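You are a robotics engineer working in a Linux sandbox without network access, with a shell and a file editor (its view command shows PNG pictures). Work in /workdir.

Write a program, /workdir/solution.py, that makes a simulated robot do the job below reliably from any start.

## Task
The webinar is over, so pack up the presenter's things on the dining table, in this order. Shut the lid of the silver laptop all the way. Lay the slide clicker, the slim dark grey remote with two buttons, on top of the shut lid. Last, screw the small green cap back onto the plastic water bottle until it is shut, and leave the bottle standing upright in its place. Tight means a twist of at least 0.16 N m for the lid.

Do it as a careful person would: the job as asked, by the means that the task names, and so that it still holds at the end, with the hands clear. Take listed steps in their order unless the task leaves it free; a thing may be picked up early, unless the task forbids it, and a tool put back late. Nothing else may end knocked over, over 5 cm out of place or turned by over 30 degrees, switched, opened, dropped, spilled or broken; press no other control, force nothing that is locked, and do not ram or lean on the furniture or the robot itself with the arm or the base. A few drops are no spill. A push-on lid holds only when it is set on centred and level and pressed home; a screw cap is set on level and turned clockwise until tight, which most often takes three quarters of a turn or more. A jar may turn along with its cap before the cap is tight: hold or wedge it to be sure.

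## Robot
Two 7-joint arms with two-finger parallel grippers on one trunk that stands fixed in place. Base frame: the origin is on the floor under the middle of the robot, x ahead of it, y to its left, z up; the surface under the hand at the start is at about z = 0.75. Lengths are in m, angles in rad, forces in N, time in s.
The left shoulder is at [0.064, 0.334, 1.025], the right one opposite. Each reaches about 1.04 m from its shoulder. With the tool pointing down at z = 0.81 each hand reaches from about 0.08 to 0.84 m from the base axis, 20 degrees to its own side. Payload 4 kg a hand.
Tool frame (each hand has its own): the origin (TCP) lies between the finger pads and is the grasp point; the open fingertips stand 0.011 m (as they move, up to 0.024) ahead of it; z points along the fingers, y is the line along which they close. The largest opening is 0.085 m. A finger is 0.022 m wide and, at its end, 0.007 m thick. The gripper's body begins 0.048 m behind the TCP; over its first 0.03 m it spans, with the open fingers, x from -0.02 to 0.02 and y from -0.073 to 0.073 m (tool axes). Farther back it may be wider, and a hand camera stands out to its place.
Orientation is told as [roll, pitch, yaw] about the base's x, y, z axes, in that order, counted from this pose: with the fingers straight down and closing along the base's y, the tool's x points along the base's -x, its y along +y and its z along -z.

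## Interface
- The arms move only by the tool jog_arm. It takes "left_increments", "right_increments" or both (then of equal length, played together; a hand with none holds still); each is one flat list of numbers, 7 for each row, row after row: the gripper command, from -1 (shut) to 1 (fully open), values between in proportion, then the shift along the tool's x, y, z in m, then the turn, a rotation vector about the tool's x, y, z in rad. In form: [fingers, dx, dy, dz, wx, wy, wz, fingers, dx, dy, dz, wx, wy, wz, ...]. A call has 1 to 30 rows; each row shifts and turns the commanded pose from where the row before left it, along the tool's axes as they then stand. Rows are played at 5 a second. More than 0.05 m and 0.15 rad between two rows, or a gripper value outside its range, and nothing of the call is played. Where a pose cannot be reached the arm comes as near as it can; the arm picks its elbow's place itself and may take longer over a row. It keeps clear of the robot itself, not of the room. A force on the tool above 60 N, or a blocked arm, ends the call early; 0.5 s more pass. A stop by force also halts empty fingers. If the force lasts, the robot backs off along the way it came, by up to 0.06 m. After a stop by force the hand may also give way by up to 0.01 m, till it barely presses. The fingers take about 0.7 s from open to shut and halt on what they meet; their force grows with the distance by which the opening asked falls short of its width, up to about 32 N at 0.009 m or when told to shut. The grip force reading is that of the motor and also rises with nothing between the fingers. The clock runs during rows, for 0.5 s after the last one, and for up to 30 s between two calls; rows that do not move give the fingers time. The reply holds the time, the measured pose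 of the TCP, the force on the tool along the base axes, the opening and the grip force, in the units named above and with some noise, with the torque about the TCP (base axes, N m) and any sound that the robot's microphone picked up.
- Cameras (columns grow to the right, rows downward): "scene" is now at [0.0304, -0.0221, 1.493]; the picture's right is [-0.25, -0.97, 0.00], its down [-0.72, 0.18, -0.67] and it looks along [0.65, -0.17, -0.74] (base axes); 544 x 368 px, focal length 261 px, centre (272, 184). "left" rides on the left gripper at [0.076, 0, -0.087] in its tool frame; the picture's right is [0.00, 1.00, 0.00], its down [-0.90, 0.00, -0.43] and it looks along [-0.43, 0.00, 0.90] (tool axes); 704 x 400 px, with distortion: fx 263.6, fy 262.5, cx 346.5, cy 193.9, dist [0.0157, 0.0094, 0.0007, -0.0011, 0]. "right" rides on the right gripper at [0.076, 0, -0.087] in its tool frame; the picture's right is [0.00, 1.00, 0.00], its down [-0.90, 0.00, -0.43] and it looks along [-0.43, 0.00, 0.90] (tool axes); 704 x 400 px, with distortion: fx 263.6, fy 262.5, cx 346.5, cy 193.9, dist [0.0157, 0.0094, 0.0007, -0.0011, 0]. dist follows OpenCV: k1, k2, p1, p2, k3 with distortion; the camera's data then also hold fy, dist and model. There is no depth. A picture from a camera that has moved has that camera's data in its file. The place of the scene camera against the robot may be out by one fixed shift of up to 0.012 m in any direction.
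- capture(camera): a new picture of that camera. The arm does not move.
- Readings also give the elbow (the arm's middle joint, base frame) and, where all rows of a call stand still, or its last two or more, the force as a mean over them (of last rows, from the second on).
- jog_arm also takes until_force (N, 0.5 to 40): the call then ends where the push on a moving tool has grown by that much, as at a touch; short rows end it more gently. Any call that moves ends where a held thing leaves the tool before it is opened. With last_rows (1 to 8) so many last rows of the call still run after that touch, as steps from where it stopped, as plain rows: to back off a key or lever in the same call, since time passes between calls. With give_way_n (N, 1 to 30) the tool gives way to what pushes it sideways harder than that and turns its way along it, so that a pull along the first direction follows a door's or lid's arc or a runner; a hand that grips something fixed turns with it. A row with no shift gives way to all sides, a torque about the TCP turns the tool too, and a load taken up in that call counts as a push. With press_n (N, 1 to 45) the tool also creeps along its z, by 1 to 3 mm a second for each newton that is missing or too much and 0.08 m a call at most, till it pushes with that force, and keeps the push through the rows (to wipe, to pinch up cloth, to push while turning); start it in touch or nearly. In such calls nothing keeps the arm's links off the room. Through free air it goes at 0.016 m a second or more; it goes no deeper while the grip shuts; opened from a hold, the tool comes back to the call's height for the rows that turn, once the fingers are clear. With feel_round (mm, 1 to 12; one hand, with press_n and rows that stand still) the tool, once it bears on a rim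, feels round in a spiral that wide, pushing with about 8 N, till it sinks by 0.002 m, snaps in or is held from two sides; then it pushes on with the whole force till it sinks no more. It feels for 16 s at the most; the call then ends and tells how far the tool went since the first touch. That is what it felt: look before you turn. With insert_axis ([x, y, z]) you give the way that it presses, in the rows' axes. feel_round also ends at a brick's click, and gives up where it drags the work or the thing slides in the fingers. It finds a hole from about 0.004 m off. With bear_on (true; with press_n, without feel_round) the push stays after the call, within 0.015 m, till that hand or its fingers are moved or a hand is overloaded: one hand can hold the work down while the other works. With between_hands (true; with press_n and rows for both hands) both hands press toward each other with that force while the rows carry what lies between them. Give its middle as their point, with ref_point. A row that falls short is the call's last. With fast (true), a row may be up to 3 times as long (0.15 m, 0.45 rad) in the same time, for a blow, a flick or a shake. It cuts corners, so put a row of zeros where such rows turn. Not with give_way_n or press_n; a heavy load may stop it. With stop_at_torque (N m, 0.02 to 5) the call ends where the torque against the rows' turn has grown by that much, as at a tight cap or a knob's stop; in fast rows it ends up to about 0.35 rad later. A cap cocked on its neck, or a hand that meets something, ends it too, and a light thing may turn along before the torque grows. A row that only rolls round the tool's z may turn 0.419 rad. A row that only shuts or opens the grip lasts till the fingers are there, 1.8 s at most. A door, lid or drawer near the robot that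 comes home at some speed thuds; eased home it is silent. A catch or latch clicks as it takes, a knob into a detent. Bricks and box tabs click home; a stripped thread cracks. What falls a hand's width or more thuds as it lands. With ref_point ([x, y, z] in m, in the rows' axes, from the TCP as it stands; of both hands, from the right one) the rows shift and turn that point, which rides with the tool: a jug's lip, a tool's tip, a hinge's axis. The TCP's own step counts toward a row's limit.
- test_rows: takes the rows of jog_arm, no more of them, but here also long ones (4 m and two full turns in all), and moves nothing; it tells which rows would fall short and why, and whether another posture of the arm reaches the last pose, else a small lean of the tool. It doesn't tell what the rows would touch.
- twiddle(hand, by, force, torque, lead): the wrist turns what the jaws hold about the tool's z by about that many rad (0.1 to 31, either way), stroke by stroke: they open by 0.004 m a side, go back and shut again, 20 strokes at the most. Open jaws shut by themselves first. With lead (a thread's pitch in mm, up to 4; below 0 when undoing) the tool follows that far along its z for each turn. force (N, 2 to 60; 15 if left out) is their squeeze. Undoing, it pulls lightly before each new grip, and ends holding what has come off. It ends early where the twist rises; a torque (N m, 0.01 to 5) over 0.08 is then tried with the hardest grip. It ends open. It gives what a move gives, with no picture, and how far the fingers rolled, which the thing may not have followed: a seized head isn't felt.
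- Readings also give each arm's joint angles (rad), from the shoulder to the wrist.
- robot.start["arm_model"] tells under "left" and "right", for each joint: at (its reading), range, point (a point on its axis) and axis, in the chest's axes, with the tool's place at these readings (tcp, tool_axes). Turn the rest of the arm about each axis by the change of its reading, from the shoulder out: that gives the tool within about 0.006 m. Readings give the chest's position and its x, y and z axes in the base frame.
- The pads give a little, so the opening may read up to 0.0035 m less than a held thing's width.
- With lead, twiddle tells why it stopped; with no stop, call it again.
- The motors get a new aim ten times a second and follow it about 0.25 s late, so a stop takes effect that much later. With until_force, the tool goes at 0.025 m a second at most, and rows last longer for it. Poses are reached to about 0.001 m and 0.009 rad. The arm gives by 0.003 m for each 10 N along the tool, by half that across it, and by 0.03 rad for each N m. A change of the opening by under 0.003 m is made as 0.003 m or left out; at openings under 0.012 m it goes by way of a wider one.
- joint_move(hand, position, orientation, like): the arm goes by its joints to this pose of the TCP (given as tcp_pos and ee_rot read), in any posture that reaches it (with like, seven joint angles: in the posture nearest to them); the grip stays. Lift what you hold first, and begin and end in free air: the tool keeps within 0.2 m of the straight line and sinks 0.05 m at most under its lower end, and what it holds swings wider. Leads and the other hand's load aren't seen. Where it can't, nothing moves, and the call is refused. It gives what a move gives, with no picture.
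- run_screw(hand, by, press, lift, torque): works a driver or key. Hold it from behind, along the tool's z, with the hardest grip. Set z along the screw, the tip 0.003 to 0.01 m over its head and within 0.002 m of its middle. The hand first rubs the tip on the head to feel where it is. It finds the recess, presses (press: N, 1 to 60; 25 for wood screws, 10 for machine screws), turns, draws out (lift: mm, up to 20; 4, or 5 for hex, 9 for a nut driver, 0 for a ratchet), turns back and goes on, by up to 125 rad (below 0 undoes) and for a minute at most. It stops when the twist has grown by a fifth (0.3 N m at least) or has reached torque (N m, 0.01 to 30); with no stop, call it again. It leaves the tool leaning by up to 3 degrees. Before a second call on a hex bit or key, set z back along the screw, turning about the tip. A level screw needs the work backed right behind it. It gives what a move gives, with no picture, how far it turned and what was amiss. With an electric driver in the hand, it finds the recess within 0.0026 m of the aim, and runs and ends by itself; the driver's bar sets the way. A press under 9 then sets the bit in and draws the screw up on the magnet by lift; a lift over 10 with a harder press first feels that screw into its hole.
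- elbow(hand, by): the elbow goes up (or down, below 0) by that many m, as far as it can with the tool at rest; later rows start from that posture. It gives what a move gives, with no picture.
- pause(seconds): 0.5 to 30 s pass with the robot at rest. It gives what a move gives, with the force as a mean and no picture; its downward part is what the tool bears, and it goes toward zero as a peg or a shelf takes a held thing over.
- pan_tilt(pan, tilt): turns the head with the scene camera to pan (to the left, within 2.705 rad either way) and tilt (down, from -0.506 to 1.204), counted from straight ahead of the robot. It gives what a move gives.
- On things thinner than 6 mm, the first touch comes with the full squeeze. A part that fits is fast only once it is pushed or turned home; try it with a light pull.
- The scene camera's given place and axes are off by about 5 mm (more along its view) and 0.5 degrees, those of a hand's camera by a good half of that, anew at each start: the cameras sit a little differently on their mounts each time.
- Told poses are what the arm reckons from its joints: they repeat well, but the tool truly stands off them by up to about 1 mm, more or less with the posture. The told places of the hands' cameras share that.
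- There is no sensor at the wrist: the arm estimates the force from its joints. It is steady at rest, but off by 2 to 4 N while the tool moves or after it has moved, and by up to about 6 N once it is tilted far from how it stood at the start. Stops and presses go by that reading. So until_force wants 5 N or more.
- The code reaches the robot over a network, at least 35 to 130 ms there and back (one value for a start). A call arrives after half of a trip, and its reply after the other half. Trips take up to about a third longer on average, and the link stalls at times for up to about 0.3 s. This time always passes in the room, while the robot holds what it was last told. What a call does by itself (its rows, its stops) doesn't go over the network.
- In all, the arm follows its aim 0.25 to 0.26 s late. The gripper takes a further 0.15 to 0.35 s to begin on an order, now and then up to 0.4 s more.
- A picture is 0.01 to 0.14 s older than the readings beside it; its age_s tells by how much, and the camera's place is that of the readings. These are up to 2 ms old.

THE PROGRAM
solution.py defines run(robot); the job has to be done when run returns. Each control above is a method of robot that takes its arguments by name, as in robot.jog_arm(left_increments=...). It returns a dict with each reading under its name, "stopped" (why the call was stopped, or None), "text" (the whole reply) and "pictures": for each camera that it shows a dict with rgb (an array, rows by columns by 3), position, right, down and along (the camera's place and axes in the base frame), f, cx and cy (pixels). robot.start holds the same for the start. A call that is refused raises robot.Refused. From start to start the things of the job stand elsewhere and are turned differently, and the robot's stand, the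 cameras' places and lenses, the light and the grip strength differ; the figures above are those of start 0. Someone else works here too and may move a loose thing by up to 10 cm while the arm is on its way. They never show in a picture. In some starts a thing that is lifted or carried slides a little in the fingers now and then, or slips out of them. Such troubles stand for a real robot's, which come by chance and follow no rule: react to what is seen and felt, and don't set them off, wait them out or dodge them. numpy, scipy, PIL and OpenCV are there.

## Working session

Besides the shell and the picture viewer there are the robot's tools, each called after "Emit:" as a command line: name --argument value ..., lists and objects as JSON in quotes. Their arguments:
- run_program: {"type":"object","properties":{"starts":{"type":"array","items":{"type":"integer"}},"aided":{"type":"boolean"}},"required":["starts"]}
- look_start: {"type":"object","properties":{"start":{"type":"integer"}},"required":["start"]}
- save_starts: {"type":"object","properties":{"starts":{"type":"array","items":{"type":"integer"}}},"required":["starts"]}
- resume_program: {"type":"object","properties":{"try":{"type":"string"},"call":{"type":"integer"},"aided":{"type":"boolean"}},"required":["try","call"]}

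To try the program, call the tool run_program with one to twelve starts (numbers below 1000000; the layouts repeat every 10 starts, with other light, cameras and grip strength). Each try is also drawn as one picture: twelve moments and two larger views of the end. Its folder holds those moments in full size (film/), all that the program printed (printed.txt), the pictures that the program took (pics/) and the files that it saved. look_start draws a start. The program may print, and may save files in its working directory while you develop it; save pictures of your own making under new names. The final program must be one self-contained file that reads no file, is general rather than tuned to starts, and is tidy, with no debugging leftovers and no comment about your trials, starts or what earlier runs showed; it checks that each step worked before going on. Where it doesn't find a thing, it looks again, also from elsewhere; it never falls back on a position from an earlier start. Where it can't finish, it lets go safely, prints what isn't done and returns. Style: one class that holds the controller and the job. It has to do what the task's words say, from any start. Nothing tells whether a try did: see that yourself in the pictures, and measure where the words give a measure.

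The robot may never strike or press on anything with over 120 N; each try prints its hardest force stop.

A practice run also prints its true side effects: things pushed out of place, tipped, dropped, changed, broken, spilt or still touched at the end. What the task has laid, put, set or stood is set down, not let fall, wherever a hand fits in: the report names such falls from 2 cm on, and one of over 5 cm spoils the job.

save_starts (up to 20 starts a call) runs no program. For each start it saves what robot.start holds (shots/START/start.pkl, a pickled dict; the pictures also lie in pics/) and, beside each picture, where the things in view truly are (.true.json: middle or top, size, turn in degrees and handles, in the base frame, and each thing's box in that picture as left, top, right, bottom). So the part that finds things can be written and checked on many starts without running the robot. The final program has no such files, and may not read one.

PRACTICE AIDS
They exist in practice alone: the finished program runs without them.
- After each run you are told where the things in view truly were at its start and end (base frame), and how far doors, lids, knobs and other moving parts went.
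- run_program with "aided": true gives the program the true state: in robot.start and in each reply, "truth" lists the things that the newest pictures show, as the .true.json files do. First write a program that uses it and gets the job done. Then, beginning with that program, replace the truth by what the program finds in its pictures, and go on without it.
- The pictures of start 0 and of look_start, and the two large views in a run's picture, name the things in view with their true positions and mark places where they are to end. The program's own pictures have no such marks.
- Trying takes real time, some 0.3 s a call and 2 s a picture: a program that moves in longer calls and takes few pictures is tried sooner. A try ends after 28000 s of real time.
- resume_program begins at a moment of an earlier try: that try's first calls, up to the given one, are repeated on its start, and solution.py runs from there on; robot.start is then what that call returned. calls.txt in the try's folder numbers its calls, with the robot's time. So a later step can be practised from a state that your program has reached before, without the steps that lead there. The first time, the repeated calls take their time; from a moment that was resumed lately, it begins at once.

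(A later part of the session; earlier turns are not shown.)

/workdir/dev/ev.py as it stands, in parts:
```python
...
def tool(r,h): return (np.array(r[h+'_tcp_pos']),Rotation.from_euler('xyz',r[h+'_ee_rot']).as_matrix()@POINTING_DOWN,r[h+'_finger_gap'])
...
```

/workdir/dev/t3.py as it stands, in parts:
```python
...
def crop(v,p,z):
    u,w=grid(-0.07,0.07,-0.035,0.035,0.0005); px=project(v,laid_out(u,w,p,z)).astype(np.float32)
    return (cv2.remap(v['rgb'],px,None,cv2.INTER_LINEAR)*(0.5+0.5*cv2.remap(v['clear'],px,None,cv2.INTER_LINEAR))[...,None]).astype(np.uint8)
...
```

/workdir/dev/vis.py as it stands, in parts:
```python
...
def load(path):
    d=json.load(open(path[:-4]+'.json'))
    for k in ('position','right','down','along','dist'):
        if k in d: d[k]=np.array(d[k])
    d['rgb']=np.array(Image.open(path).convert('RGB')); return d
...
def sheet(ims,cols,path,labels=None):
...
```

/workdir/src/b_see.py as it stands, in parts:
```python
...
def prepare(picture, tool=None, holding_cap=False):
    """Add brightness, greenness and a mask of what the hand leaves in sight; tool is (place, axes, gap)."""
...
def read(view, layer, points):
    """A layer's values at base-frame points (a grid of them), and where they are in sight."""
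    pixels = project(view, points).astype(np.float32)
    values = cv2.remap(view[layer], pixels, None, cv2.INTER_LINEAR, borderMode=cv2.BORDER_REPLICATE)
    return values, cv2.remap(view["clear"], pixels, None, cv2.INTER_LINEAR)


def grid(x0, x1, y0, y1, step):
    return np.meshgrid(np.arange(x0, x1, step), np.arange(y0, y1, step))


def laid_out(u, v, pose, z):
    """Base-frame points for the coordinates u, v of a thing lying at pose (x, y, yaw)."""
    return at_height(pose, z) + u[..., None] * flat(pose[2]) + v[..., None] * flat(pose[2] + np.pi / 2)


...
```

Emit:
run_program --starts '[0,3,1,2]' --aided true

```text
start 0: the program ran to its end; ended at 678 s after 360 calls; force stops 0; side effects: none; picture: runs/010_start0/film.png
truly, at the start (base frame, m): laptop lid middle [0.595, -0.029, 0.872], turned to 101.5 degrees (shut 0.0, open 105.0); slide clicker middle [0.333, -0.296, 0.759], turned -71.0 degrees; laptop middle [0.667, 0.099, 0.759], turned 151.0 degrees; water bottle middle [0.626, -0.427, 0.856], turned -165.0 degrees; left mouse button middle [0.345, 0.109, 0.771], slid to -0.0 (shut 0.0, open 0.001); clicker back button middle [0.335, -0.302, 0.768], slid to -0.0 (shut 0.0, open 0.002); right mouse button middle [0.319, 0.126, 0.771], slid to -0.0 (shut 0.0, open 0.001); lid middle [0.4, -0.2, 0.756], turned 0.0 degrees; clicker next button middle [0.343, -0.324, 0.768], slid to -0.0 (shut 0.0, open 0.002); computer mouse middle [0.346, 0.139, 0.768], turned 146.0 degrees
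truly, at the end (base frame, m): laptop lid middle [0.665, 0.093, 0.77], turned to -0.0 degrees (shut 0.0, open 105.0); slide clicker middle [0.38, -0.343, 0.759], turned -71.0 degrees; laptop middle [0.668, 0.099, 0.758], turned 151.0 degrees; water bottle middle [0.626, -0.427, 0.856], turned -165.0 degrees; mouse pad middle [0.374, 0.152, 0.762], turned 0.0 degrees; computer mouse middle [0.346, 0.139, 0.768], turned 146.0 degrees
truly, parts that move: laptop lid turns from 0 (shut) to 105 (open) degrees: 101.5 at the start, -0 to 101.5 on the way, -0 at the end; left mouse button slides from 0 (shut) to 1 (open) mm: -0 at the start, -0 to -0 on the way, -0 at the end; clicker back button slides from 0 (shut) to 2 (open) mm: -0 at the start, -0 to -0 on the way, -0 at the end; right mouse button slides from 0 (shut) to 1 (open) mm: -0 at the start, -0 to -0 on the way, -0 at the end; clicker next button slides from 0 (shut) to 2 (open) mm: -0 at the start, -0 to -0 on the way, -0 at the end; f10 key slides from 0 (shut) to 2 (open) mm: -0 at the start, -0 to -0 on the way, -0 at the end; quieter key slides from 0 (shut) to 2 (open) mm: -0 at the start, -0 to -0 on the way, -0 at the end; f9 key slides from 0 (shut) to 2 (open) mm: -0 at the start, -0 to -0 on the way, -0 at the end
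3.1, 0.2] Tz 0.09 g 0.0559 0.0 stopped in row 16 (right hand): FORCE
#345 t=649.7 r to_height<pick [0.3827, -0.3468, 0.776] [0.003, -0.002, -1.251] F [-1.4, 3.2, -1.0] Tz 0.11 g 0.0559 0.0
#347 pic94 right still_there<pick s=[0.38, -0.343, 0.759],-71.0,0 w=[0.626, -0.427, 0.856],-165.0,0 l=[0.4, -0.2, 0.756],0.0,0 [0.3827, -0.3467, 0.7757]
      match_pattern ['clicker on table', 'buttons'] [ 0.3864 -0.2781  4.2819] 0.632 1.3s
      match_pattern ['clicker on lid', 'buttons'] [ 0.3271 -0.3242  4.7178] 0.439 1.2s
#348 t=655.0 r to_height<pick [0.3818, -0.3467, 0.8736] [0.003, -0.002, -1.251] F [-1.7, 2.9, -2.1] Tz -0.12 g 0.0559 0.0
#349 t=655.9 r travel<pick [0.3829, -0.3481, 0.8716] [0.002, 0.0, -1.26] F [-1.2, 1.9, -1.1] Tz 0.0 g 0.0559 0.0
#351 pic95 right still_there<pick s=[0.38, -0.343, 0.759],-71.0,0 w=[0.626, -0.427, 0.856],-165.0,0 l=[0.4, -0.2, 0.756],0.0,0 [0.3829, -0.3479, 0.8717]
      match_pattern ['clicker on table', 'buttons'] [ 0.3824 -0.3471  5.0273] 0.843 1.2s
      match_pattern ['clicker on lid', 'buttons'] [ 0.4643 -0.2292  0.2676] 0.499 1.2s
#352 t=661.2 r pick<fetch [0.3821, -0.3471, 0.8035] [0.002, 0.0, -1.259] F [-1.5, 3.1, -1.1] Tz 0.02 g 0.0559 0.1
#354 pic96 right still_there<pick s=[0.38, -0.343, 0.759],-71.0,0 w=[0.626, -0.427, 0.856],-165.0,0 l=[0.4, -0.2, 0.756],0.0,0 [0.3821, -0.3473, 0.8039]
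      match_pattern ['clicker on table', 'buttons'] [ 0.3821 -0.3484  5.0311] 0.708 1.3s
      match_pattern ['clicker on lid', 'buttons'] [ 0.3376 -0.31    1.9508] 0.492 1.2s
#355 t=668.7 r touch_down<pick [0.3825, -0.3477, 0.7697] [0.002, -0.001, -1.259] F [-2.7, 2.5, 0.7] Tz 0.24 g 0.0564 0.4 stopped in row 16 (right hand): FORCE
#356 t=669.5 r to_height<pick [0.3822, -0.3476, 0.7757] [0.002, -0.002, -1.26] F [-2.4, 2.6, -2.2] Tz 0.16 g 0.0559 0.0
#358 pic97 right still_there<pick s=[0.38, -0.343, 0.759],-71.0,0 w=[0.626, -0.427, 0.856],-165.0,0 l=[0.4, -0.2, 0.756],0.0,0 [0.3822, -0.3476, 0.7757]
      match_pattern ['clicker on table', 'buttons'] [ 0.3877 -0.2791  4.2041] 0.632 1.3s
      match_pattern ['clicker on lid', 'buttons'] [ 0.3269 -0.3245  4.7063] 0.44 1.2s
#359 t=674.8 r to_height<pick [0.3823, -0.3474, 0.8729] [0.004, -0.002, -1.258] F [-0.4, 2.7, -1.2] Tz -0.04 g 0.0559 0.1
Trouble: the fingers found no way round the clicker.
Not done: laying the clicker on the lid; screwing the cap onto the bottle.
#360 t=677.6 r travel<go_to [0.3016, -0.5592, 1.1806] [-0.004, 0.002, -1.441] F [1.1, 1.4, -0.8] Tz 0.02 g 0.0851 0.1

start 3: the program ran to its end; ended at 442 s after 236 calls; force stops 0; side effects: none; picture: runs/010_start3/film.png
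truly, at the start (base frame, m): laptop lid middle [0.645, 0.021, 0.872], turned to 101.5 degrees (shut 0.0, open 105.0); slide clicker middle [0.545, -0.113, 0.759], turned -72.0 degrees; laptop middle [0.717, 0.149, 0.759], turned 151.0 degrees; water bottle middle [0.658, -0.116, 0.856], turned 135.0 degrees; lid middle [0.45, -0.15, 0.756], turned 0.0 degrees; clicker next button middle [0.554, -0.141, 0.768], slid to -0.0 (shut 0.0, open 0.002); clicker back button middle [0.547, -0.119, 0.768], slid to -0.0 (shut 0.0, open 0.002); mouse wheel middle [0.382, 0.168, 0.772], turned to 0.0 degrees (shut 0.0, open 360.0); right mouse button middle [0.369, 0.176, 0.771], slid to -0.0 (shut 0.0, open 0.001); left mouse button middle [0.395, 0.159, 0.771], slid to -0.0 (shut 0.0, open 0.001); computer mouse middle [0.396, 0.189, 0.768], turned 146.0 degrees; mouse pad middle [0.424, 0.202, 0.762], turned 0.0 degrees
truly, at the end (base frame, m): laptop lid middle [0.715, 0.143, 0.77], turned to -0.0 degrees (shut 0.0, open 105.0); slide clicker middle [0.714, 0.145, 0.782], turned -29.0 degrees; laptop middle [0.718, 0.149, 0.758], turned 151.0 degrees; water bottle middle [0.658, -0.116, 0.856], turned 135.0 degrees; mouse pad middle [0.424, 0.202, 0.762], turned 0.0 degrees; computer mouse middle [0.396, 0.189, 0.768], turned 146.0 degrees; right mouse button middle [0.369, 0.176, 0.771], slid to -0.0 (shut 0.0, open 0.001); left mouse button middle [0.395, 0.159, 0.771], slid to -0.0 (shut 0.0, open 0.001)
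truly, parts that move: laptop lid turns from 0 (shut) to 105 (open) degrees: 101.5 at the start, -0 to 101.5 on the way, -0 at the end; clicker next button slides from 0 (shut) to 2 (open) mm: -0 at the start, -0 to -0 on the way, -0 at the end; clicker back button slides from 0 (shut) to 2 (open) mm: -0 at the start, -0 to -0 on the way, -0 at the end; mouse wheel turns from 0 (shut) to 360 (open) degrees: 0 at the start, 0 to 0 on the way, 0 at the end; right mouse button slides from 0 (shut) to 1 (open) mm: -0 at the start, -0 to -0 on the way, -0 at the end; left mouse button slides from 0 (shut) to 1 (open) mm: -0 at the start, -0 to -0 on the way, -0 at the end; f10 key slides from 0 (shut) to 2 (open) mm: -0 at the start, -0 to -0 on the way, -0 at the end; quieter key slides from 0 (shut) to 2 (open) mm: -0 at the start, -0 to -0 on the way, -0 at the end
.999],49.0,0 [0.6614, -0.1163, 1.0183]
      match_cap  [ 0.6644 -0.1174] 0.787 0.1s
      match_ring  [ 0.6605 -0.1167] 0.223 0.4s
#219 t=402.6 r hover_over_neck<close_bottle [0.6619, -0.1164, 1.0179] [0.003, -0.002, -0.243] F [1.7, -1.3, -1.7] Tz -0.02 g 0.0316 41.8
#221 pic52 right see_neck<hover_over_neck s=[0.714, 0.145, 0.782],-29.0,0 w=[0.658, -0.116, 0.856],135.0,0 l=[0.662, -0.116, 0.998],-131.0,0 [0.6619, -0.1164, 1.0179]
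      match_cap  [ 0.6599 -0.1137] 0.63 0.1s
      match_ring  [ 0.6565 -0.1147] 0.1 0.2s
#222 t=410.2 r travel<hover_over_neck [0.66, -0.1159, 1.0175] [0.005, -0.002, 2.904] F [-1.6, -0.4, -1.0] Tz -0.06 g 0.0316 41.6
#224 pic53 right see_neck<hover_over_neck s=[0.714, 0.145, 0.782],-29.0,0 w=[0.658, -0.116, 0.856],135.0,0 l=[0.66, -0.116, 0.999],49.0,0 [0.6601, -0.1162, 1.018]
      match_cap  [ 0.6629 -0.1175] 0.801 0.1s
      match_ring  [ 0.6605 -0.1167] 0.246 0.5s
#225 t=417.1 r hover_over_neck<close_bottle [0.6607, -0.1162, 1.0181] [0.002, 0.0, -0.244] F [-1.1, 0.4, -1.9] Tz -0.05 g 0.0316 41.8
#227 pic54 right see_neck<hover_over_neck s=[0.714, 0.145, 0.782],-29.0,0 w=[0.658, -0.116, 0.856],135.0,0 l=[0.66, -0.116, 0.998],-131.0,0 [0.6606, -0.1162, 1.0177]
      match_cap  [ 0.6585 -0.1139] 0.631 0.1s
      match_ring  [ 0.6562 -0.115 ] 0.087 0.2s
#228 t=424.6 r travel<hover_over_neck [0.6598, -0.1163, 1.0176] [0.0, 0.001, 2.906] F [-1.3, -0.8, -1.4] Tz -0.11 g 0.0316 41.9
#230 pic55 right see_neck<hover_over_neck s=[0.714, 0.145, 0.782],-29.0,0 w=[0.658, -0.116, 0.856],135.0,0 l=[0.66, -0.116, 0.999],49.0,0 [0.6599, -0.1161, 1.0183]
      match_cap  [ 0.6774 -0.1175] 0.325 0.1s
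Trouble: the cap has slid in the fingers.
#231 t=426.7 r to_height<let_go [0.6598, -0.1162, 1.0232] [-0.002, 0.001, 2.904] F [-1.9, -1.4, -1.1] Tz -0.15 g 0.0316 41.7
#232 t=430.5 r travel<set_down [0.4598, -0.1405, 0.8208] [-0.001, 0.002, -2.698] F [0.3, 0.3, -0.8] Tz -0.05 g 0.0316 41.8
#233 t=435.2 r touch_down<set_down [0.4601, -0.1403, 0.7761] [-0.001, 0.0, -2.698] F [-0.4, 0.7, 0.1] Tz -0.07 g 0.0316 42.3 stopped in row 21 (right hand): FORCE
#234 t=436.6 r fingers<release [0.4601, -0.1403, 0.7761] [-0.001, 0.0, -2.698] F [-0.1, 0.8, -0.6] Tz -0.07 g 0.0543 0.0
#235 t=438.2 r to_height<set_down [0.4595, -0.1399, 0.8754] [-0.001, 0.0, -2.698] F [-1.1, 0.3, -2.4] Tz -0.21 g 0.0543 0.2
Not done: screwing the cap onto the bottle.
#236 t=441.9 r travel<go_to [0.3, -0.5592, 1.1819] [-0.002, -0.005, -1.448] F [-1.1, 0.6, -1.0] Tz 0.0 g 0.0851 0.1

start 1: the program ran to its end; ended at 529 s after 293 calls; force stops 0; side effects: none; picture: runs/010_start1/film.png
truly, at the start (base frame, m): laptop lid middle [0.695, 0.021, 0.872], turned to 101.5 degrees (shut 0.0, open 105.0); slide clicker middle [0.472, -0.219, 0.759], turned 168.0 degrees; laptop middle [0.767, 0.149, 0.759], turned 151.0 degrees; water bottle middle [0.625, -0.282, 0.856], turned -162.0 degrees; clicker next button middle [0.443, -0.213, 0.768], slid to -0.0 (shut 0.0, open 0.002); clicker back button middle [0.466, -0.218, 0.768], slid to -0.0 (shut 0.0, open 0.002); lid middle [0.5, -0.15, 0.756], turned 0.0 degrees; right mouse button middle [0.419, 0.176, 0.771], slid to -0.0 (shut 0.0, open 0.001); left mouse button middle [0.445, 0.159, 0.771], slid to -0.0 (shut 0.0, open 0.001); computer mouse middle [0.446, 0.189, 0.768], turned 146.0 degrees
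truly, at the end (base frame, m): laptop lid middle [0.765, 0.143, 0.77], turned to -0.0 degrees (shut 0.0, open 105.0); slide clicker middle [0.472, -0.219, 0.759], turned 168.0 degrees; laptop middle [0.768, 0.149, 0.758], turned 151.0 degrees; water bottle middle [0.625, -0.282, 0.856], turned -162.0 degrees; right mouse button middle [0.419, 0.176, 0.771], slid to -0.0 (shut 0.0, open 0.001); computer mouse middle [0.446, 0.189, 0.768], turned 146.0 degrees; mouse pad middle [0.474, 0.202, 0.762], turned 0.0 degrees; left mouse button middle [0.445, 0.159, 0.771], slid to -0.0 (shut 0.0, open 0.001)
truly, parts that move: laptop lid turns from 0 (shut) to 105 (open) degrees: 101.5 at the start, -0 to 101.5 on the way, -0 at the end; clicker next button slides from 0 (shut) to 2 (open) mm: -0 at the start, -0 to -0 on the way, -0 at the end; clicker back button slides from 0 (shut) to 2 (open) mm: -0 at the start, -0 to -0 on the way, -0 at the end; right mouse button slides from 0 (shut) to 1 (open) mm: -0 at the start, -0 to -0 on the way, -0 at the end; left mouse button slides from 0 (shut) to 1 (open) mm: -0 at the start, -0 to -0 on the way, -0 at the end; f10 key slides from 0 (shut) to 2 (open) mm: -0 at the start, -0 to -0 on the way, -0 at the end; quieter key slides from 0 (shut) to 2 (open) mm: -0 at the start, -0 to -0 on the way, -0 at the end; f9 key slides from 0 (shut) to 2 (open) mm: -0 at the start, -0 to -0 on the way, -0 at the end
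44  2.9615] 0.57 1.1s
      match_pattern ['clicker on lid', 'buttons'] [ 0.4013 -0.1829  2.8692] 0.434 1.1s
#278 t=500.8 l to_height<pick [0.4501, -0.2138, 0.8727] [0.004, 0.009, -0.218] F [0.3, -1.7, -1.2] Tz 0.19 g 0.056 0.0
#279 t=501.6 l travel<pick [0.4542, -0.2162, 0.8728] [-0.003, -0.002, -0.159] F [0.7, -0.8, -1.9] Tz 0.17 g 0.056 0.0
#281 pic78 left still_there<pick s=[0.472, -0.219, 0.759],168.0,0 w=[0.625, -0.282, 0.856],-162.0,0 l=[0.5, -0.15, 0.756],0.0,0 [0.4541, -0.2161, 0.8732]
      match_pattern ['clicker on table', 'buttons'] [ 0.4753 -0.2191  2.9449] 0.8 1.5s
      match_pattern ['clicker on lid', 'buttons'] [ 0.4286 -0.1278  0.0243] 0.437 1.6s
#282 t=507.8 l pick<fetch [0.4517, -0.2145, 0.8026] [0.004, -0.002, -0.197] F [-1.8, -0.8, -0.4] Tz 0.15 g 0.056 0.2
#284 pic79 left still_there<pick s=[0.472, -0.219, 0.759],168.0,0 w=[0.625, -0.282, 0.856],-162.0,0 l=[0.5, -0.15, 0.756],0.0,0 [0.4517, -0.2147, 0.8031]
      match_pattern ['clicker on table', 'buttons'] [ 0.4766 -0.2197  2.9877] 0.659 1.3s
      match_pattern ['clicker on lid', 'buttons'] [ 0.4319 -0.1655  0.8719] 0.46 1.3s
#285 t=512.9 l to_height<pick [0.4514, -0.2143, 0.8734] [0.002, -0.002, -0.199] F [-1.2, -2.6, -2.9] Tz -0.08 g 0.056 0.2
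#286 t=513.8 l travel<pick [0.4515, -0.214, 0.8722] [0.004, -0.002, -0.197] F [-0.9, -2.5, -1.6] Tz 0.05 g 0.056 0.1
#288 pic80 left still_there<pick s=[0.472, -0.219, 0.759],168.0,0 w=[0.625, -0.282, 0.856],-162.0,0 l=[0.5, -0.15, 0.756],0.0,0 [0.4515, -0.214, 0.8724]
      match_pattern ['clicker on table', 'buttons'] [ 0.4753 -0.22    2.9235] 0.803 1.2s
      match_pattern ['clicker on lid', 'buttons'] [ 0.4293 -0.1266 -0.1746] 0.457 1.1s
#289 t=519.0 l pick<fetch [0.4518, -0.2153, 0.8028] [0.002, 0.007, -0.215] F [-1.9, 0.2, -1.7] Tz 0.15 g 0.056 0.1
#291 pic81 left still_there<pick s=[0.472, -0.219, 0.759],168.0,0 w=[0.625, -0.282, 0.856],-162.0,0 l=[0.5, -0.15, 0.756],0.0,0 [0.4517, -0.2154, 0.8033]
      match_pattern ['clicker on table', 'buttons'] [ 0.4766 -0.2198  2.9836] 0.654 1.2s
      match_pattern ['clicker on lid', 'buttons'] [ 0.4326 -0.1649  0.8636] 0.466 1.2s
#292 t=524.0 l to_height<pick [0.4518, -0.2154, 0.8729] [-0.002, 0.004, -0.215] F [0.9, -0.9, -1.8] Tz 0.07 g 0.056 0.1
Trouble: the fingers found no way round the clicker.
Not done: laying the clicker on the lid; screwing the cap onto the bottle.
#293 t=528.7 l travel<go_to [0.4205, 0.3591, 1.1493] [-0.003, -0.002, 0.883] F [-0.3, -1.1, -1.6] Tz 0.14 g 0.0851 0.0

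start 2: the program ran to its end; ended at 298 s after 172 calls; force stops 0; side effects: none; picture: runs/010_start2/film.png
truly, at the start (base frame, m): laptop lid middle [0.645, 0.021, 0.872], turned to 101.5 degrees (shut 0.0, open 105.0); slide clicker middle [0.373, 0.01, 0.759], turned -48.0 degrees; laptop middle [0.717, 0.149, 0.759], turned 151.0 degrees; water bottle middle [0.504, -0.447, 0.856], turned -140.0 degrees; clicker back button middle [0.377, 0.006, 0.768], slid to -0.0 (shut 0.0, open 0.002); left mouse button middle [0.395, 0.159, 0.771], slid to -0.0 (shut 0.0, open 0.001); mouse wheel middle [0.382, 0.168, 0.772], turned to 0.0 degrees (shut 0.0, open 360.0); right mouse button middle [0.369, 0.176, 0.771], slid to -0.0 (shut 0.0, open 0.001); clicker next button middle [0.393, -0.012, 0.768], slid to -0.0 (shut 0.0, open 0.002); lid middle [0.45, -0.15, 0.756], turned 0.0 degrees; computer mouse middle [0.396, 0.189, 0.768], turned 146.0 degrees; mouse pad middle [0.424, 0.202, 0.762], turned 0.0 degrees; power key middle [0.56, 0.133, 0.765], slid to -0.0 (shut 0.0, open 0.002); louder key middle [0.578, 0.123, 0.765], slid to -0.0 (shut 0.0, open 0.002); delete key middle [0.573, 0.145, 0.765], slid to -0.0 (shut 0.0, open 0.002)
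truly, at the end (base frame, m): laptop lid middle [0.715, 0.143, 0.77], turned to -0.0 degrees (shut 0.0, open 105.0); slide clicker middle [0.373, 0.01, 0.759], turned -48.0 degrees; laptop middle [0.718, 0.149, 0.758], turned 151.0 degrees; water bottle middle [0.504, -0.447, 0.856], turned -140.0 degrees; mouse pad middle [0.424, 0.202, 0.762], turned 0.0 degrees; computer mouse middle [0.396, 0.189, 0.768], turned 146.0 degrees; right mouse button middle [0.369, 0.176, 0.771], slid to -0.0 (shut 0.0, open 0.001); left mouse button middle [0.395, 0.159, 0.771], slid to -0.0 (shut 0.0, open 0.001)
truly, parts that move: laptop lid turns from 0 (shut) to 105 (open) degrees: 101.5 at the start, -0 to 101.5 on the way, -0 at the end; clicker back button slides from 0 (shut) to 2 (open) mm: -0 at the start, -0 to -0 on the way, -0 at the end; left mouse button slides from 0 (shut) to 1 (open) mm: -0 at the start, -0 to -0 on the way, -0 at the end; mouse wheel turns from 0 (shut) to 360 (open) degrees: 0 at the start, 0 to 0 on the way, 0 at the end; right mouse button slides from 0 (shut) to 1 (open) mm: -0 at the start, -0 to -0 on the way, -0 at the end; clicker next button slides from 0 (shut) to 2 (open) mm: -0 at the start, -0 to -0 on the way, -0 at the end; power key slides from 0 (shut) to 2 (open) mm: -0 at the start, -0 to -0 on the way, -0 at the end; louder key slides from 0 (shut) to 2 (open) mm: -0 at the start, -0 to -0 on the way, -0 at the end
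w=[0.504, -0.447, 0.856],-140.0,0 l=[0.45, -0.15, 0.756],0.0,0 [0.3756, 0.0104, 0.8033]
      match_pattern ['clicker on table', 'buttons'] [ 0.3976 -0.0143  2.2982] 0.671 1.3s
      match_pattern ['clicker on lid', 'buttons'] [0.4023 0.0249 5.4723] 0.452 1.2s
#158 t=273.5 l to_height<pick [0.3758, 0.0107, 0.8736] [0.002, 0.004, 2.299] F [-1.4, 0.5, -0.4] Tz -0.04 g 0.0563 0.1
#159 t=274.4 l travel<pick [0.3977, -0.0143, 0.8717] [0.0, -0.011, 2.299] F [-0.3, 0.0, 0.2] Tz 0.03 g 0.0563 0.0
#161 pic48 left still_there<pick s=[0.373, 0.01, 0.759],-48.0,0 w=[0.504, -0.447, 0.856],-140.0,0 l=[0.45, -0.15, 0.756],0.0,0 [0.3976, -0.014, 0.8716]
      match_pattern ['clicker on table', 'buttons'] [0.375  0.0114 5.4394] 0.8 1.0s
      match_pattern ['clicker on lid', 'buttons'] [ 0.3729 -0.122   4.7229] 0.543 1.2s
#162 t=278.7 l travel<pick [0.3743, 0.011, 0.8732] [0.002, 0.005, 2.298] F [1.7, -0.3, -1.4] Tz -0.11 g 0.0563 0.0
#164 pic49 left still_there<pick s=[0.373, 0.01, 0.759],-48.0,0 w=[0.504, -0.447, 0.856],-140.0,0 l=[0.45, -0.15, 0.756],0.0,0 [0.375, 0.0107, 0.8732]
      match_pattern ['clicker on table', 'buttons'] [0.3753 0.0107 5.4461] 0.841 1.0s
      match_pattern ['clicker on lid', 'buttons'] [ 0.3669 -0.1137  4.6673] 0.51 1.0s
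#165 t=283.9 l pick<fetch [0.3753, 0.0114, 0.8027] [-0.005, -0.001, 2.308] F [-0.2, -0.6, -0.6] Tz 0.0 g 0.0563 0.1
#167 pic50 left still_there<pick s=[0.373, 0.01, 0.759],-48.0,0 w=[0.504, -0.447, 0.856],-140.0,0 l=[0.45, -0.15, 0.756],0.0,0 [0.3754, 0.0113, 0.8034]
      match_pattern ['clicker on table', 'buttons'] [ 0.3973 -0.0147  2.2949] 0.665 1.4s
      match_pattern ['clicker on lid', 'buttons'] [0.4021 0.0259 5.472 ] 0.448 1.3s
#168 t=289.2 l to_height<pick [0.3757, 0.0114, 0.8731] [-0.005, 0.001, 2.307] F [-1.0, -0.1, -0.4] Tz -0.17 g 0.0563 0.1
#169 t=290.2 l travel<pick [0.3975, -0.0155, 0.8725] [0.007, -0.002, 2.298] F [-0.9, 0.1, -0.2] Tz -0.05 g 0.0563 0.1
#171 pic51 left still_there<pick s=[0.373, 0.01, 0.759],-48.0,0 w=[0.504, -0.447, 0.856],-140.0,0 l=[0.45, -0.15, 0.756],0.0,0 [0.3973, -0.0153, 0.8727]
      match_pattern ['clicker on table', 'buttons'] [0.3747 0.0114 5.4375] 0.805 1.3s
      match_pattern ['clicker on lid', 'buttons'] [0.4825 0.0848 5.7668] 0.481 1.5s
Trouble: the fingers found no way round the clicker.
Not done: laying the clicker on the lid; screwing the cap onto the bottle.
#172 t=297.6 l travel<go_to [0.4203, 0.3593, 1.1514] [0.0, -0.004, 0.875] F [-0.4, 1.5, 0.7] Tz -0.1 g 0.0851 0.1
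```

```bash
cd /workdir && cat > dev/sh2.py <<'E'
import sys; sys.path.insert(0,'/workdir/dev')
from vis import *
# usage: sh2.py cols [crop=x0,y0,x1,y1,zoom] run:i,j ...
ims=[];lab=[];crop=None
for a in sys.argv[2:]:
    if a.startswith('crop='): crop=list(map(float,a[5:].split(','))); continue
    run,ids=a.split(':'); S=pickle.load(open(f'/workdir/runs/{run}/shots.pkl','rb'))
    for i in ids.split(','):
        c=S[int(i)]; im=c['rgb'].copy()
        if crop: im=cv2.resize(im[int(crop[1]):int(crop[3]),int(crop[0]):int(crop[2])],None,fx=crop[4],fy=crop[4],interpolation=cv2.INTER_CUBIC)
        ims.append(im); lab.append(f"{run} {i} {c['cam']} {c['tag']}")
sheet(ims,int(sys.argv[1]),'/workdir/v/a.png',lab)
E
python3 dev/sh2.py 4 crop=180,40,520,400,1 010_start0:95,96,97,7 010_start1:78,79,5,6 010_start2:49,50,6,7; cp v/a.png v/b.png; python3 dev/sh2.py 4 crop=270,90,430,290,2 010_start3:13,14,15,16,52,53,54,55; grep -n "Trouble" runs/010_*/printed.txt | cut -c1-120
```

```text
runs/010_start0/printed.txt:114:Trouble: the fingers found no way round the clicker.
runs/010_start0/printed.txt:200:Trouble: the fingers found no way round the clicker.
runs/010_start0/printed.txt:286:Trouble: the fingers found no way round the clicker.
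runs/010_start0/printed.txt:372:Trouble: the fingers found no way round the clicker.
runs/010_start0/printed.txt:458:Trouble: the fingers found no way round the clicker.
runs/010_start1/printed.txt:84:Trouble: the fingers found no way round the clicker.
runs/010_start1/printed.txt:169:Trouble: the fingers found no way round the clicker.
runs/010_start1/printed.txt:244:Trouble: the fingers found no way round the clicker.
runs/010_start1/printed.txt:305:Trouble: the fingers found no way round the clicker.
runs/010_start1/printed.txt:375:Trouble: the fingers found no way round the clicker.
runs/010_start2/printed.txt:59:Trouble: the fingers found no way round the clicker.
runs/010_start2/printed.txt:99:Trouble: the fingers found no way round the clicker.
runs/010_start2/printed.txt:144:Trouble: the fingers found no way round the clicker.
runs/010_start2/printed.txt:184:Trouble: the fingers found no way round the clicker.
runs/010_start2/printed.txt:224:Trouble: the fingers found no way round the clicker.
runs/010_start3/printed.txt:87:Trouble: the cap has slid in the fingers.
runs/010_start3/printed.txt:116:Trouble: the cap has slid in the fingers.
runs/010_start3/printed.txt:157:Trouble: the cap has slid in the fingers.
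runs/010_start3/printed.txt:202:Trouble: the cap has slid in the fingers.
runs/010_start3/printed.txt:231:Trouble: the cap has slid in the fingers.
runs/010_start3/printed.txt:276:Trouble: the cap has slid in the fingers.
```

View /workdir/v/b.png

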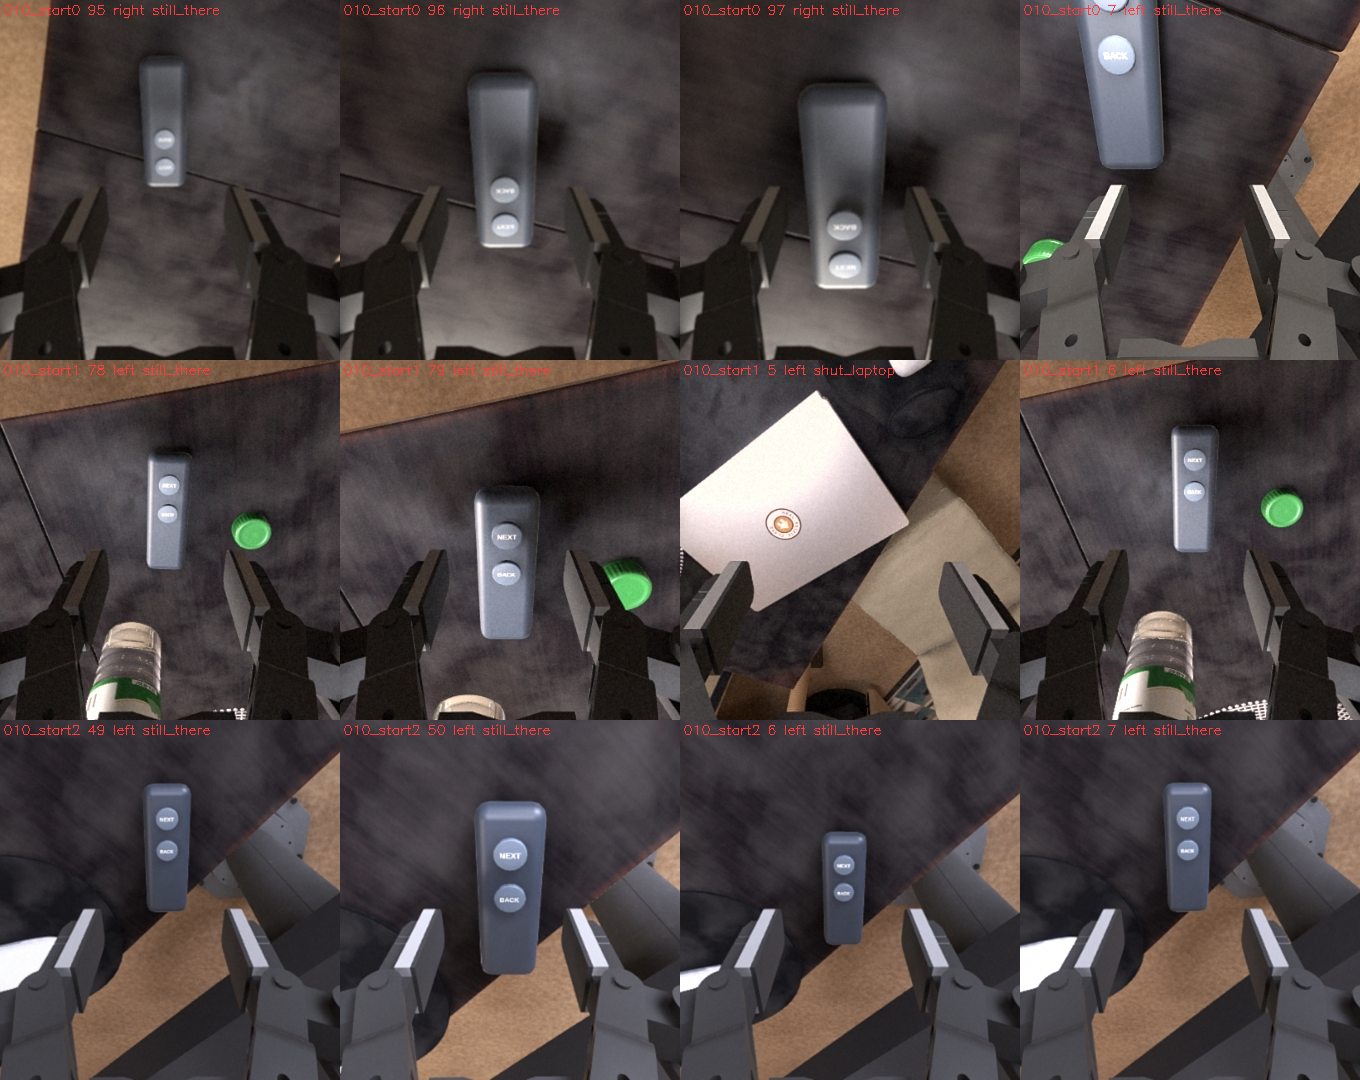

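View /workdir/v/a.png

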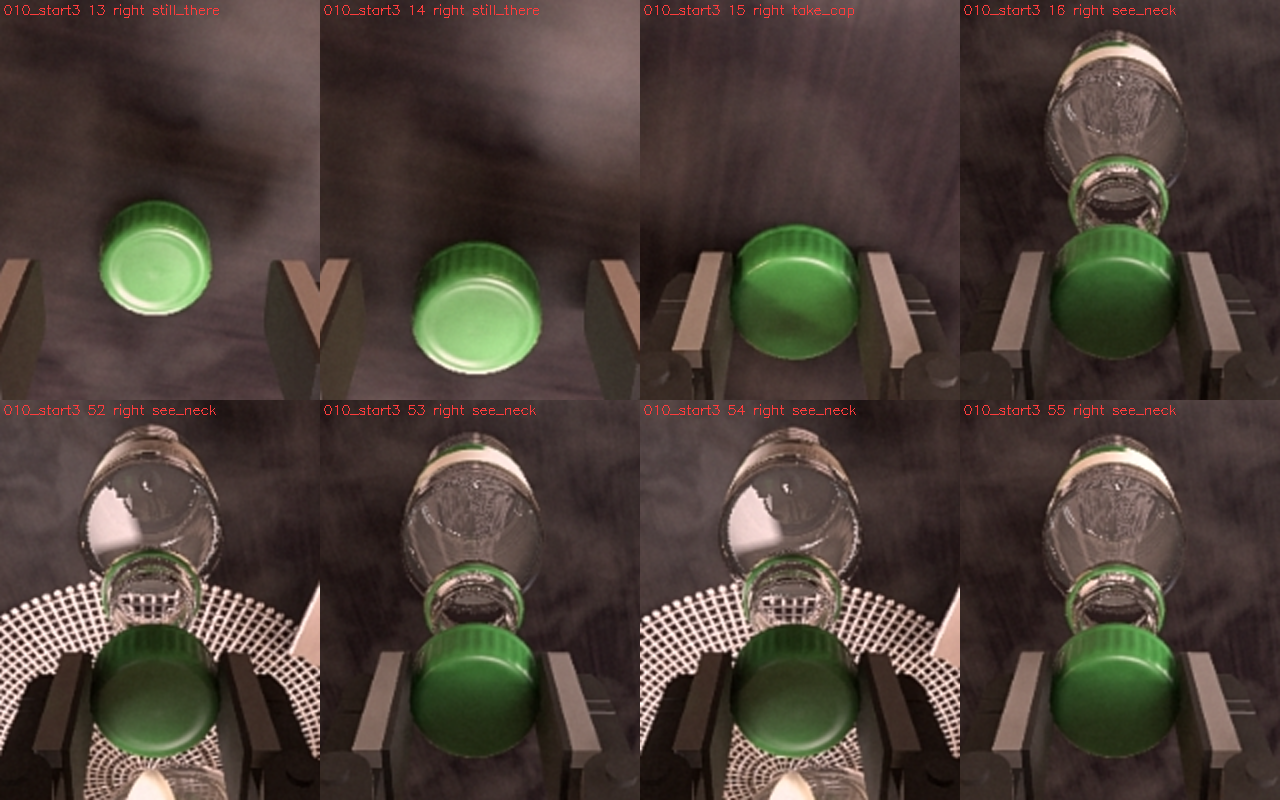

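```bash
cd /workdir
mkdir -p data && cat > dev/mkset.py <<'E'
import sys; sys.path.insert(0,'/workdir/dev')
from vis import *
out=[]
for f in sorted(glob.glob('/workdir/runs/*/shots.pkl')):
    run=f.split('/')[-2]
    if int(run[:3])<9: continue
    kept=[]
    for i,c in enumerate(pickle.load(open(f,'rb'))):
        if c['tag']=='start' or not c['truth']: continue
        key=np.r_[c['position'],0.1*c['along'],[x for n in ('lid','slide clicker') for x in c['truth'].get(n,{'centre':[0,0,0]})['centre']]]
        if any(np.abs(key-k).max()<0.006 for k in kept): continue
        kept.append(key); c['id']=f'{run}:{i}'; out.append(c)
for i in range(20):
    s=pickle.load(open(f'/workdir/shots/{i}/start.pkl','rb'))
    T={t['name']:t for cam in ('left','scene','right') for t in json.load(open(f'/workdir/shots/{i}/pics/000_{cam}.true.json'))['things']}
    if 'lid' not in T: T['lid']={'centre':np.array(T['laptop']['centre'])+(-0.267,-0.299,-0.003)}
    for cam in ('left','right','scene'):
        c=dict(s['pictures'][cam]); c.update(id=f'shot{i}:{cam}',cam=cam,tag='start',truth=T,read={k:v for k,v in s.items() if k.startswith(('left_','right_'))}); out.append(c)
pickle.dump(out,open('/workdir/data/set.pkl','wb')); print(len(out))
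E
python3 dev/mkset.py; cat >> dev/ev.py <<'E'
def dataset(pred=lambda c:True):
    for c in pickle.load(open('/workdir/data/set.pkl','rb')):
        if pred(c): yield prepare(c,None if c['cam']=='scene' else tool(c['read'],c['cam']),c['tag'] in('see_neck','take_cap'))
def cpose(v,n='slide clicker'):
    t=v['truth'][n]; return np.array([*t['centre'][:2],np.radians(t['yaw'])]),t['centre'][2]
E
cat > dev/t7.py <<'E'
import sys; sys.path.insert(0,'/workdir/dev')
from ev import *
ims=[];lab=[]
u,v=grid(-0.075,0.075,-0.04,0.04,0.001)
for w in dataset():
    p,z=cpose(w)
    P=laid_out(u,v,p,z+0.009)
    if read(w,'light',P)[1].mean()<0.7: continue
    r,g,b=np.log(cv2.GaussianBlur(w['rgb'].astype(np.float32),(0,0),1)+25).transpose(2,0,1)
    w['blue']=b-r
    B=read(w,'blue',P)[0]; B=np.clip((B-np.median(B))*500+100,0,255).astype(np.uint8)
    ims.append(np.vstack([read(w,'rgb',P)[0],np.dstack([B]*3)])); lab.append(w['id'][2:].replace('start',''))
print(len(ims))
sheet(ims[:90:1][::1][:45]+ims[45::4][:18],9,'/workdir/v/a.png',lab[:45]+lab[45::4][:18])
E
python3 dev/t7.py
```

```text
129
97
```

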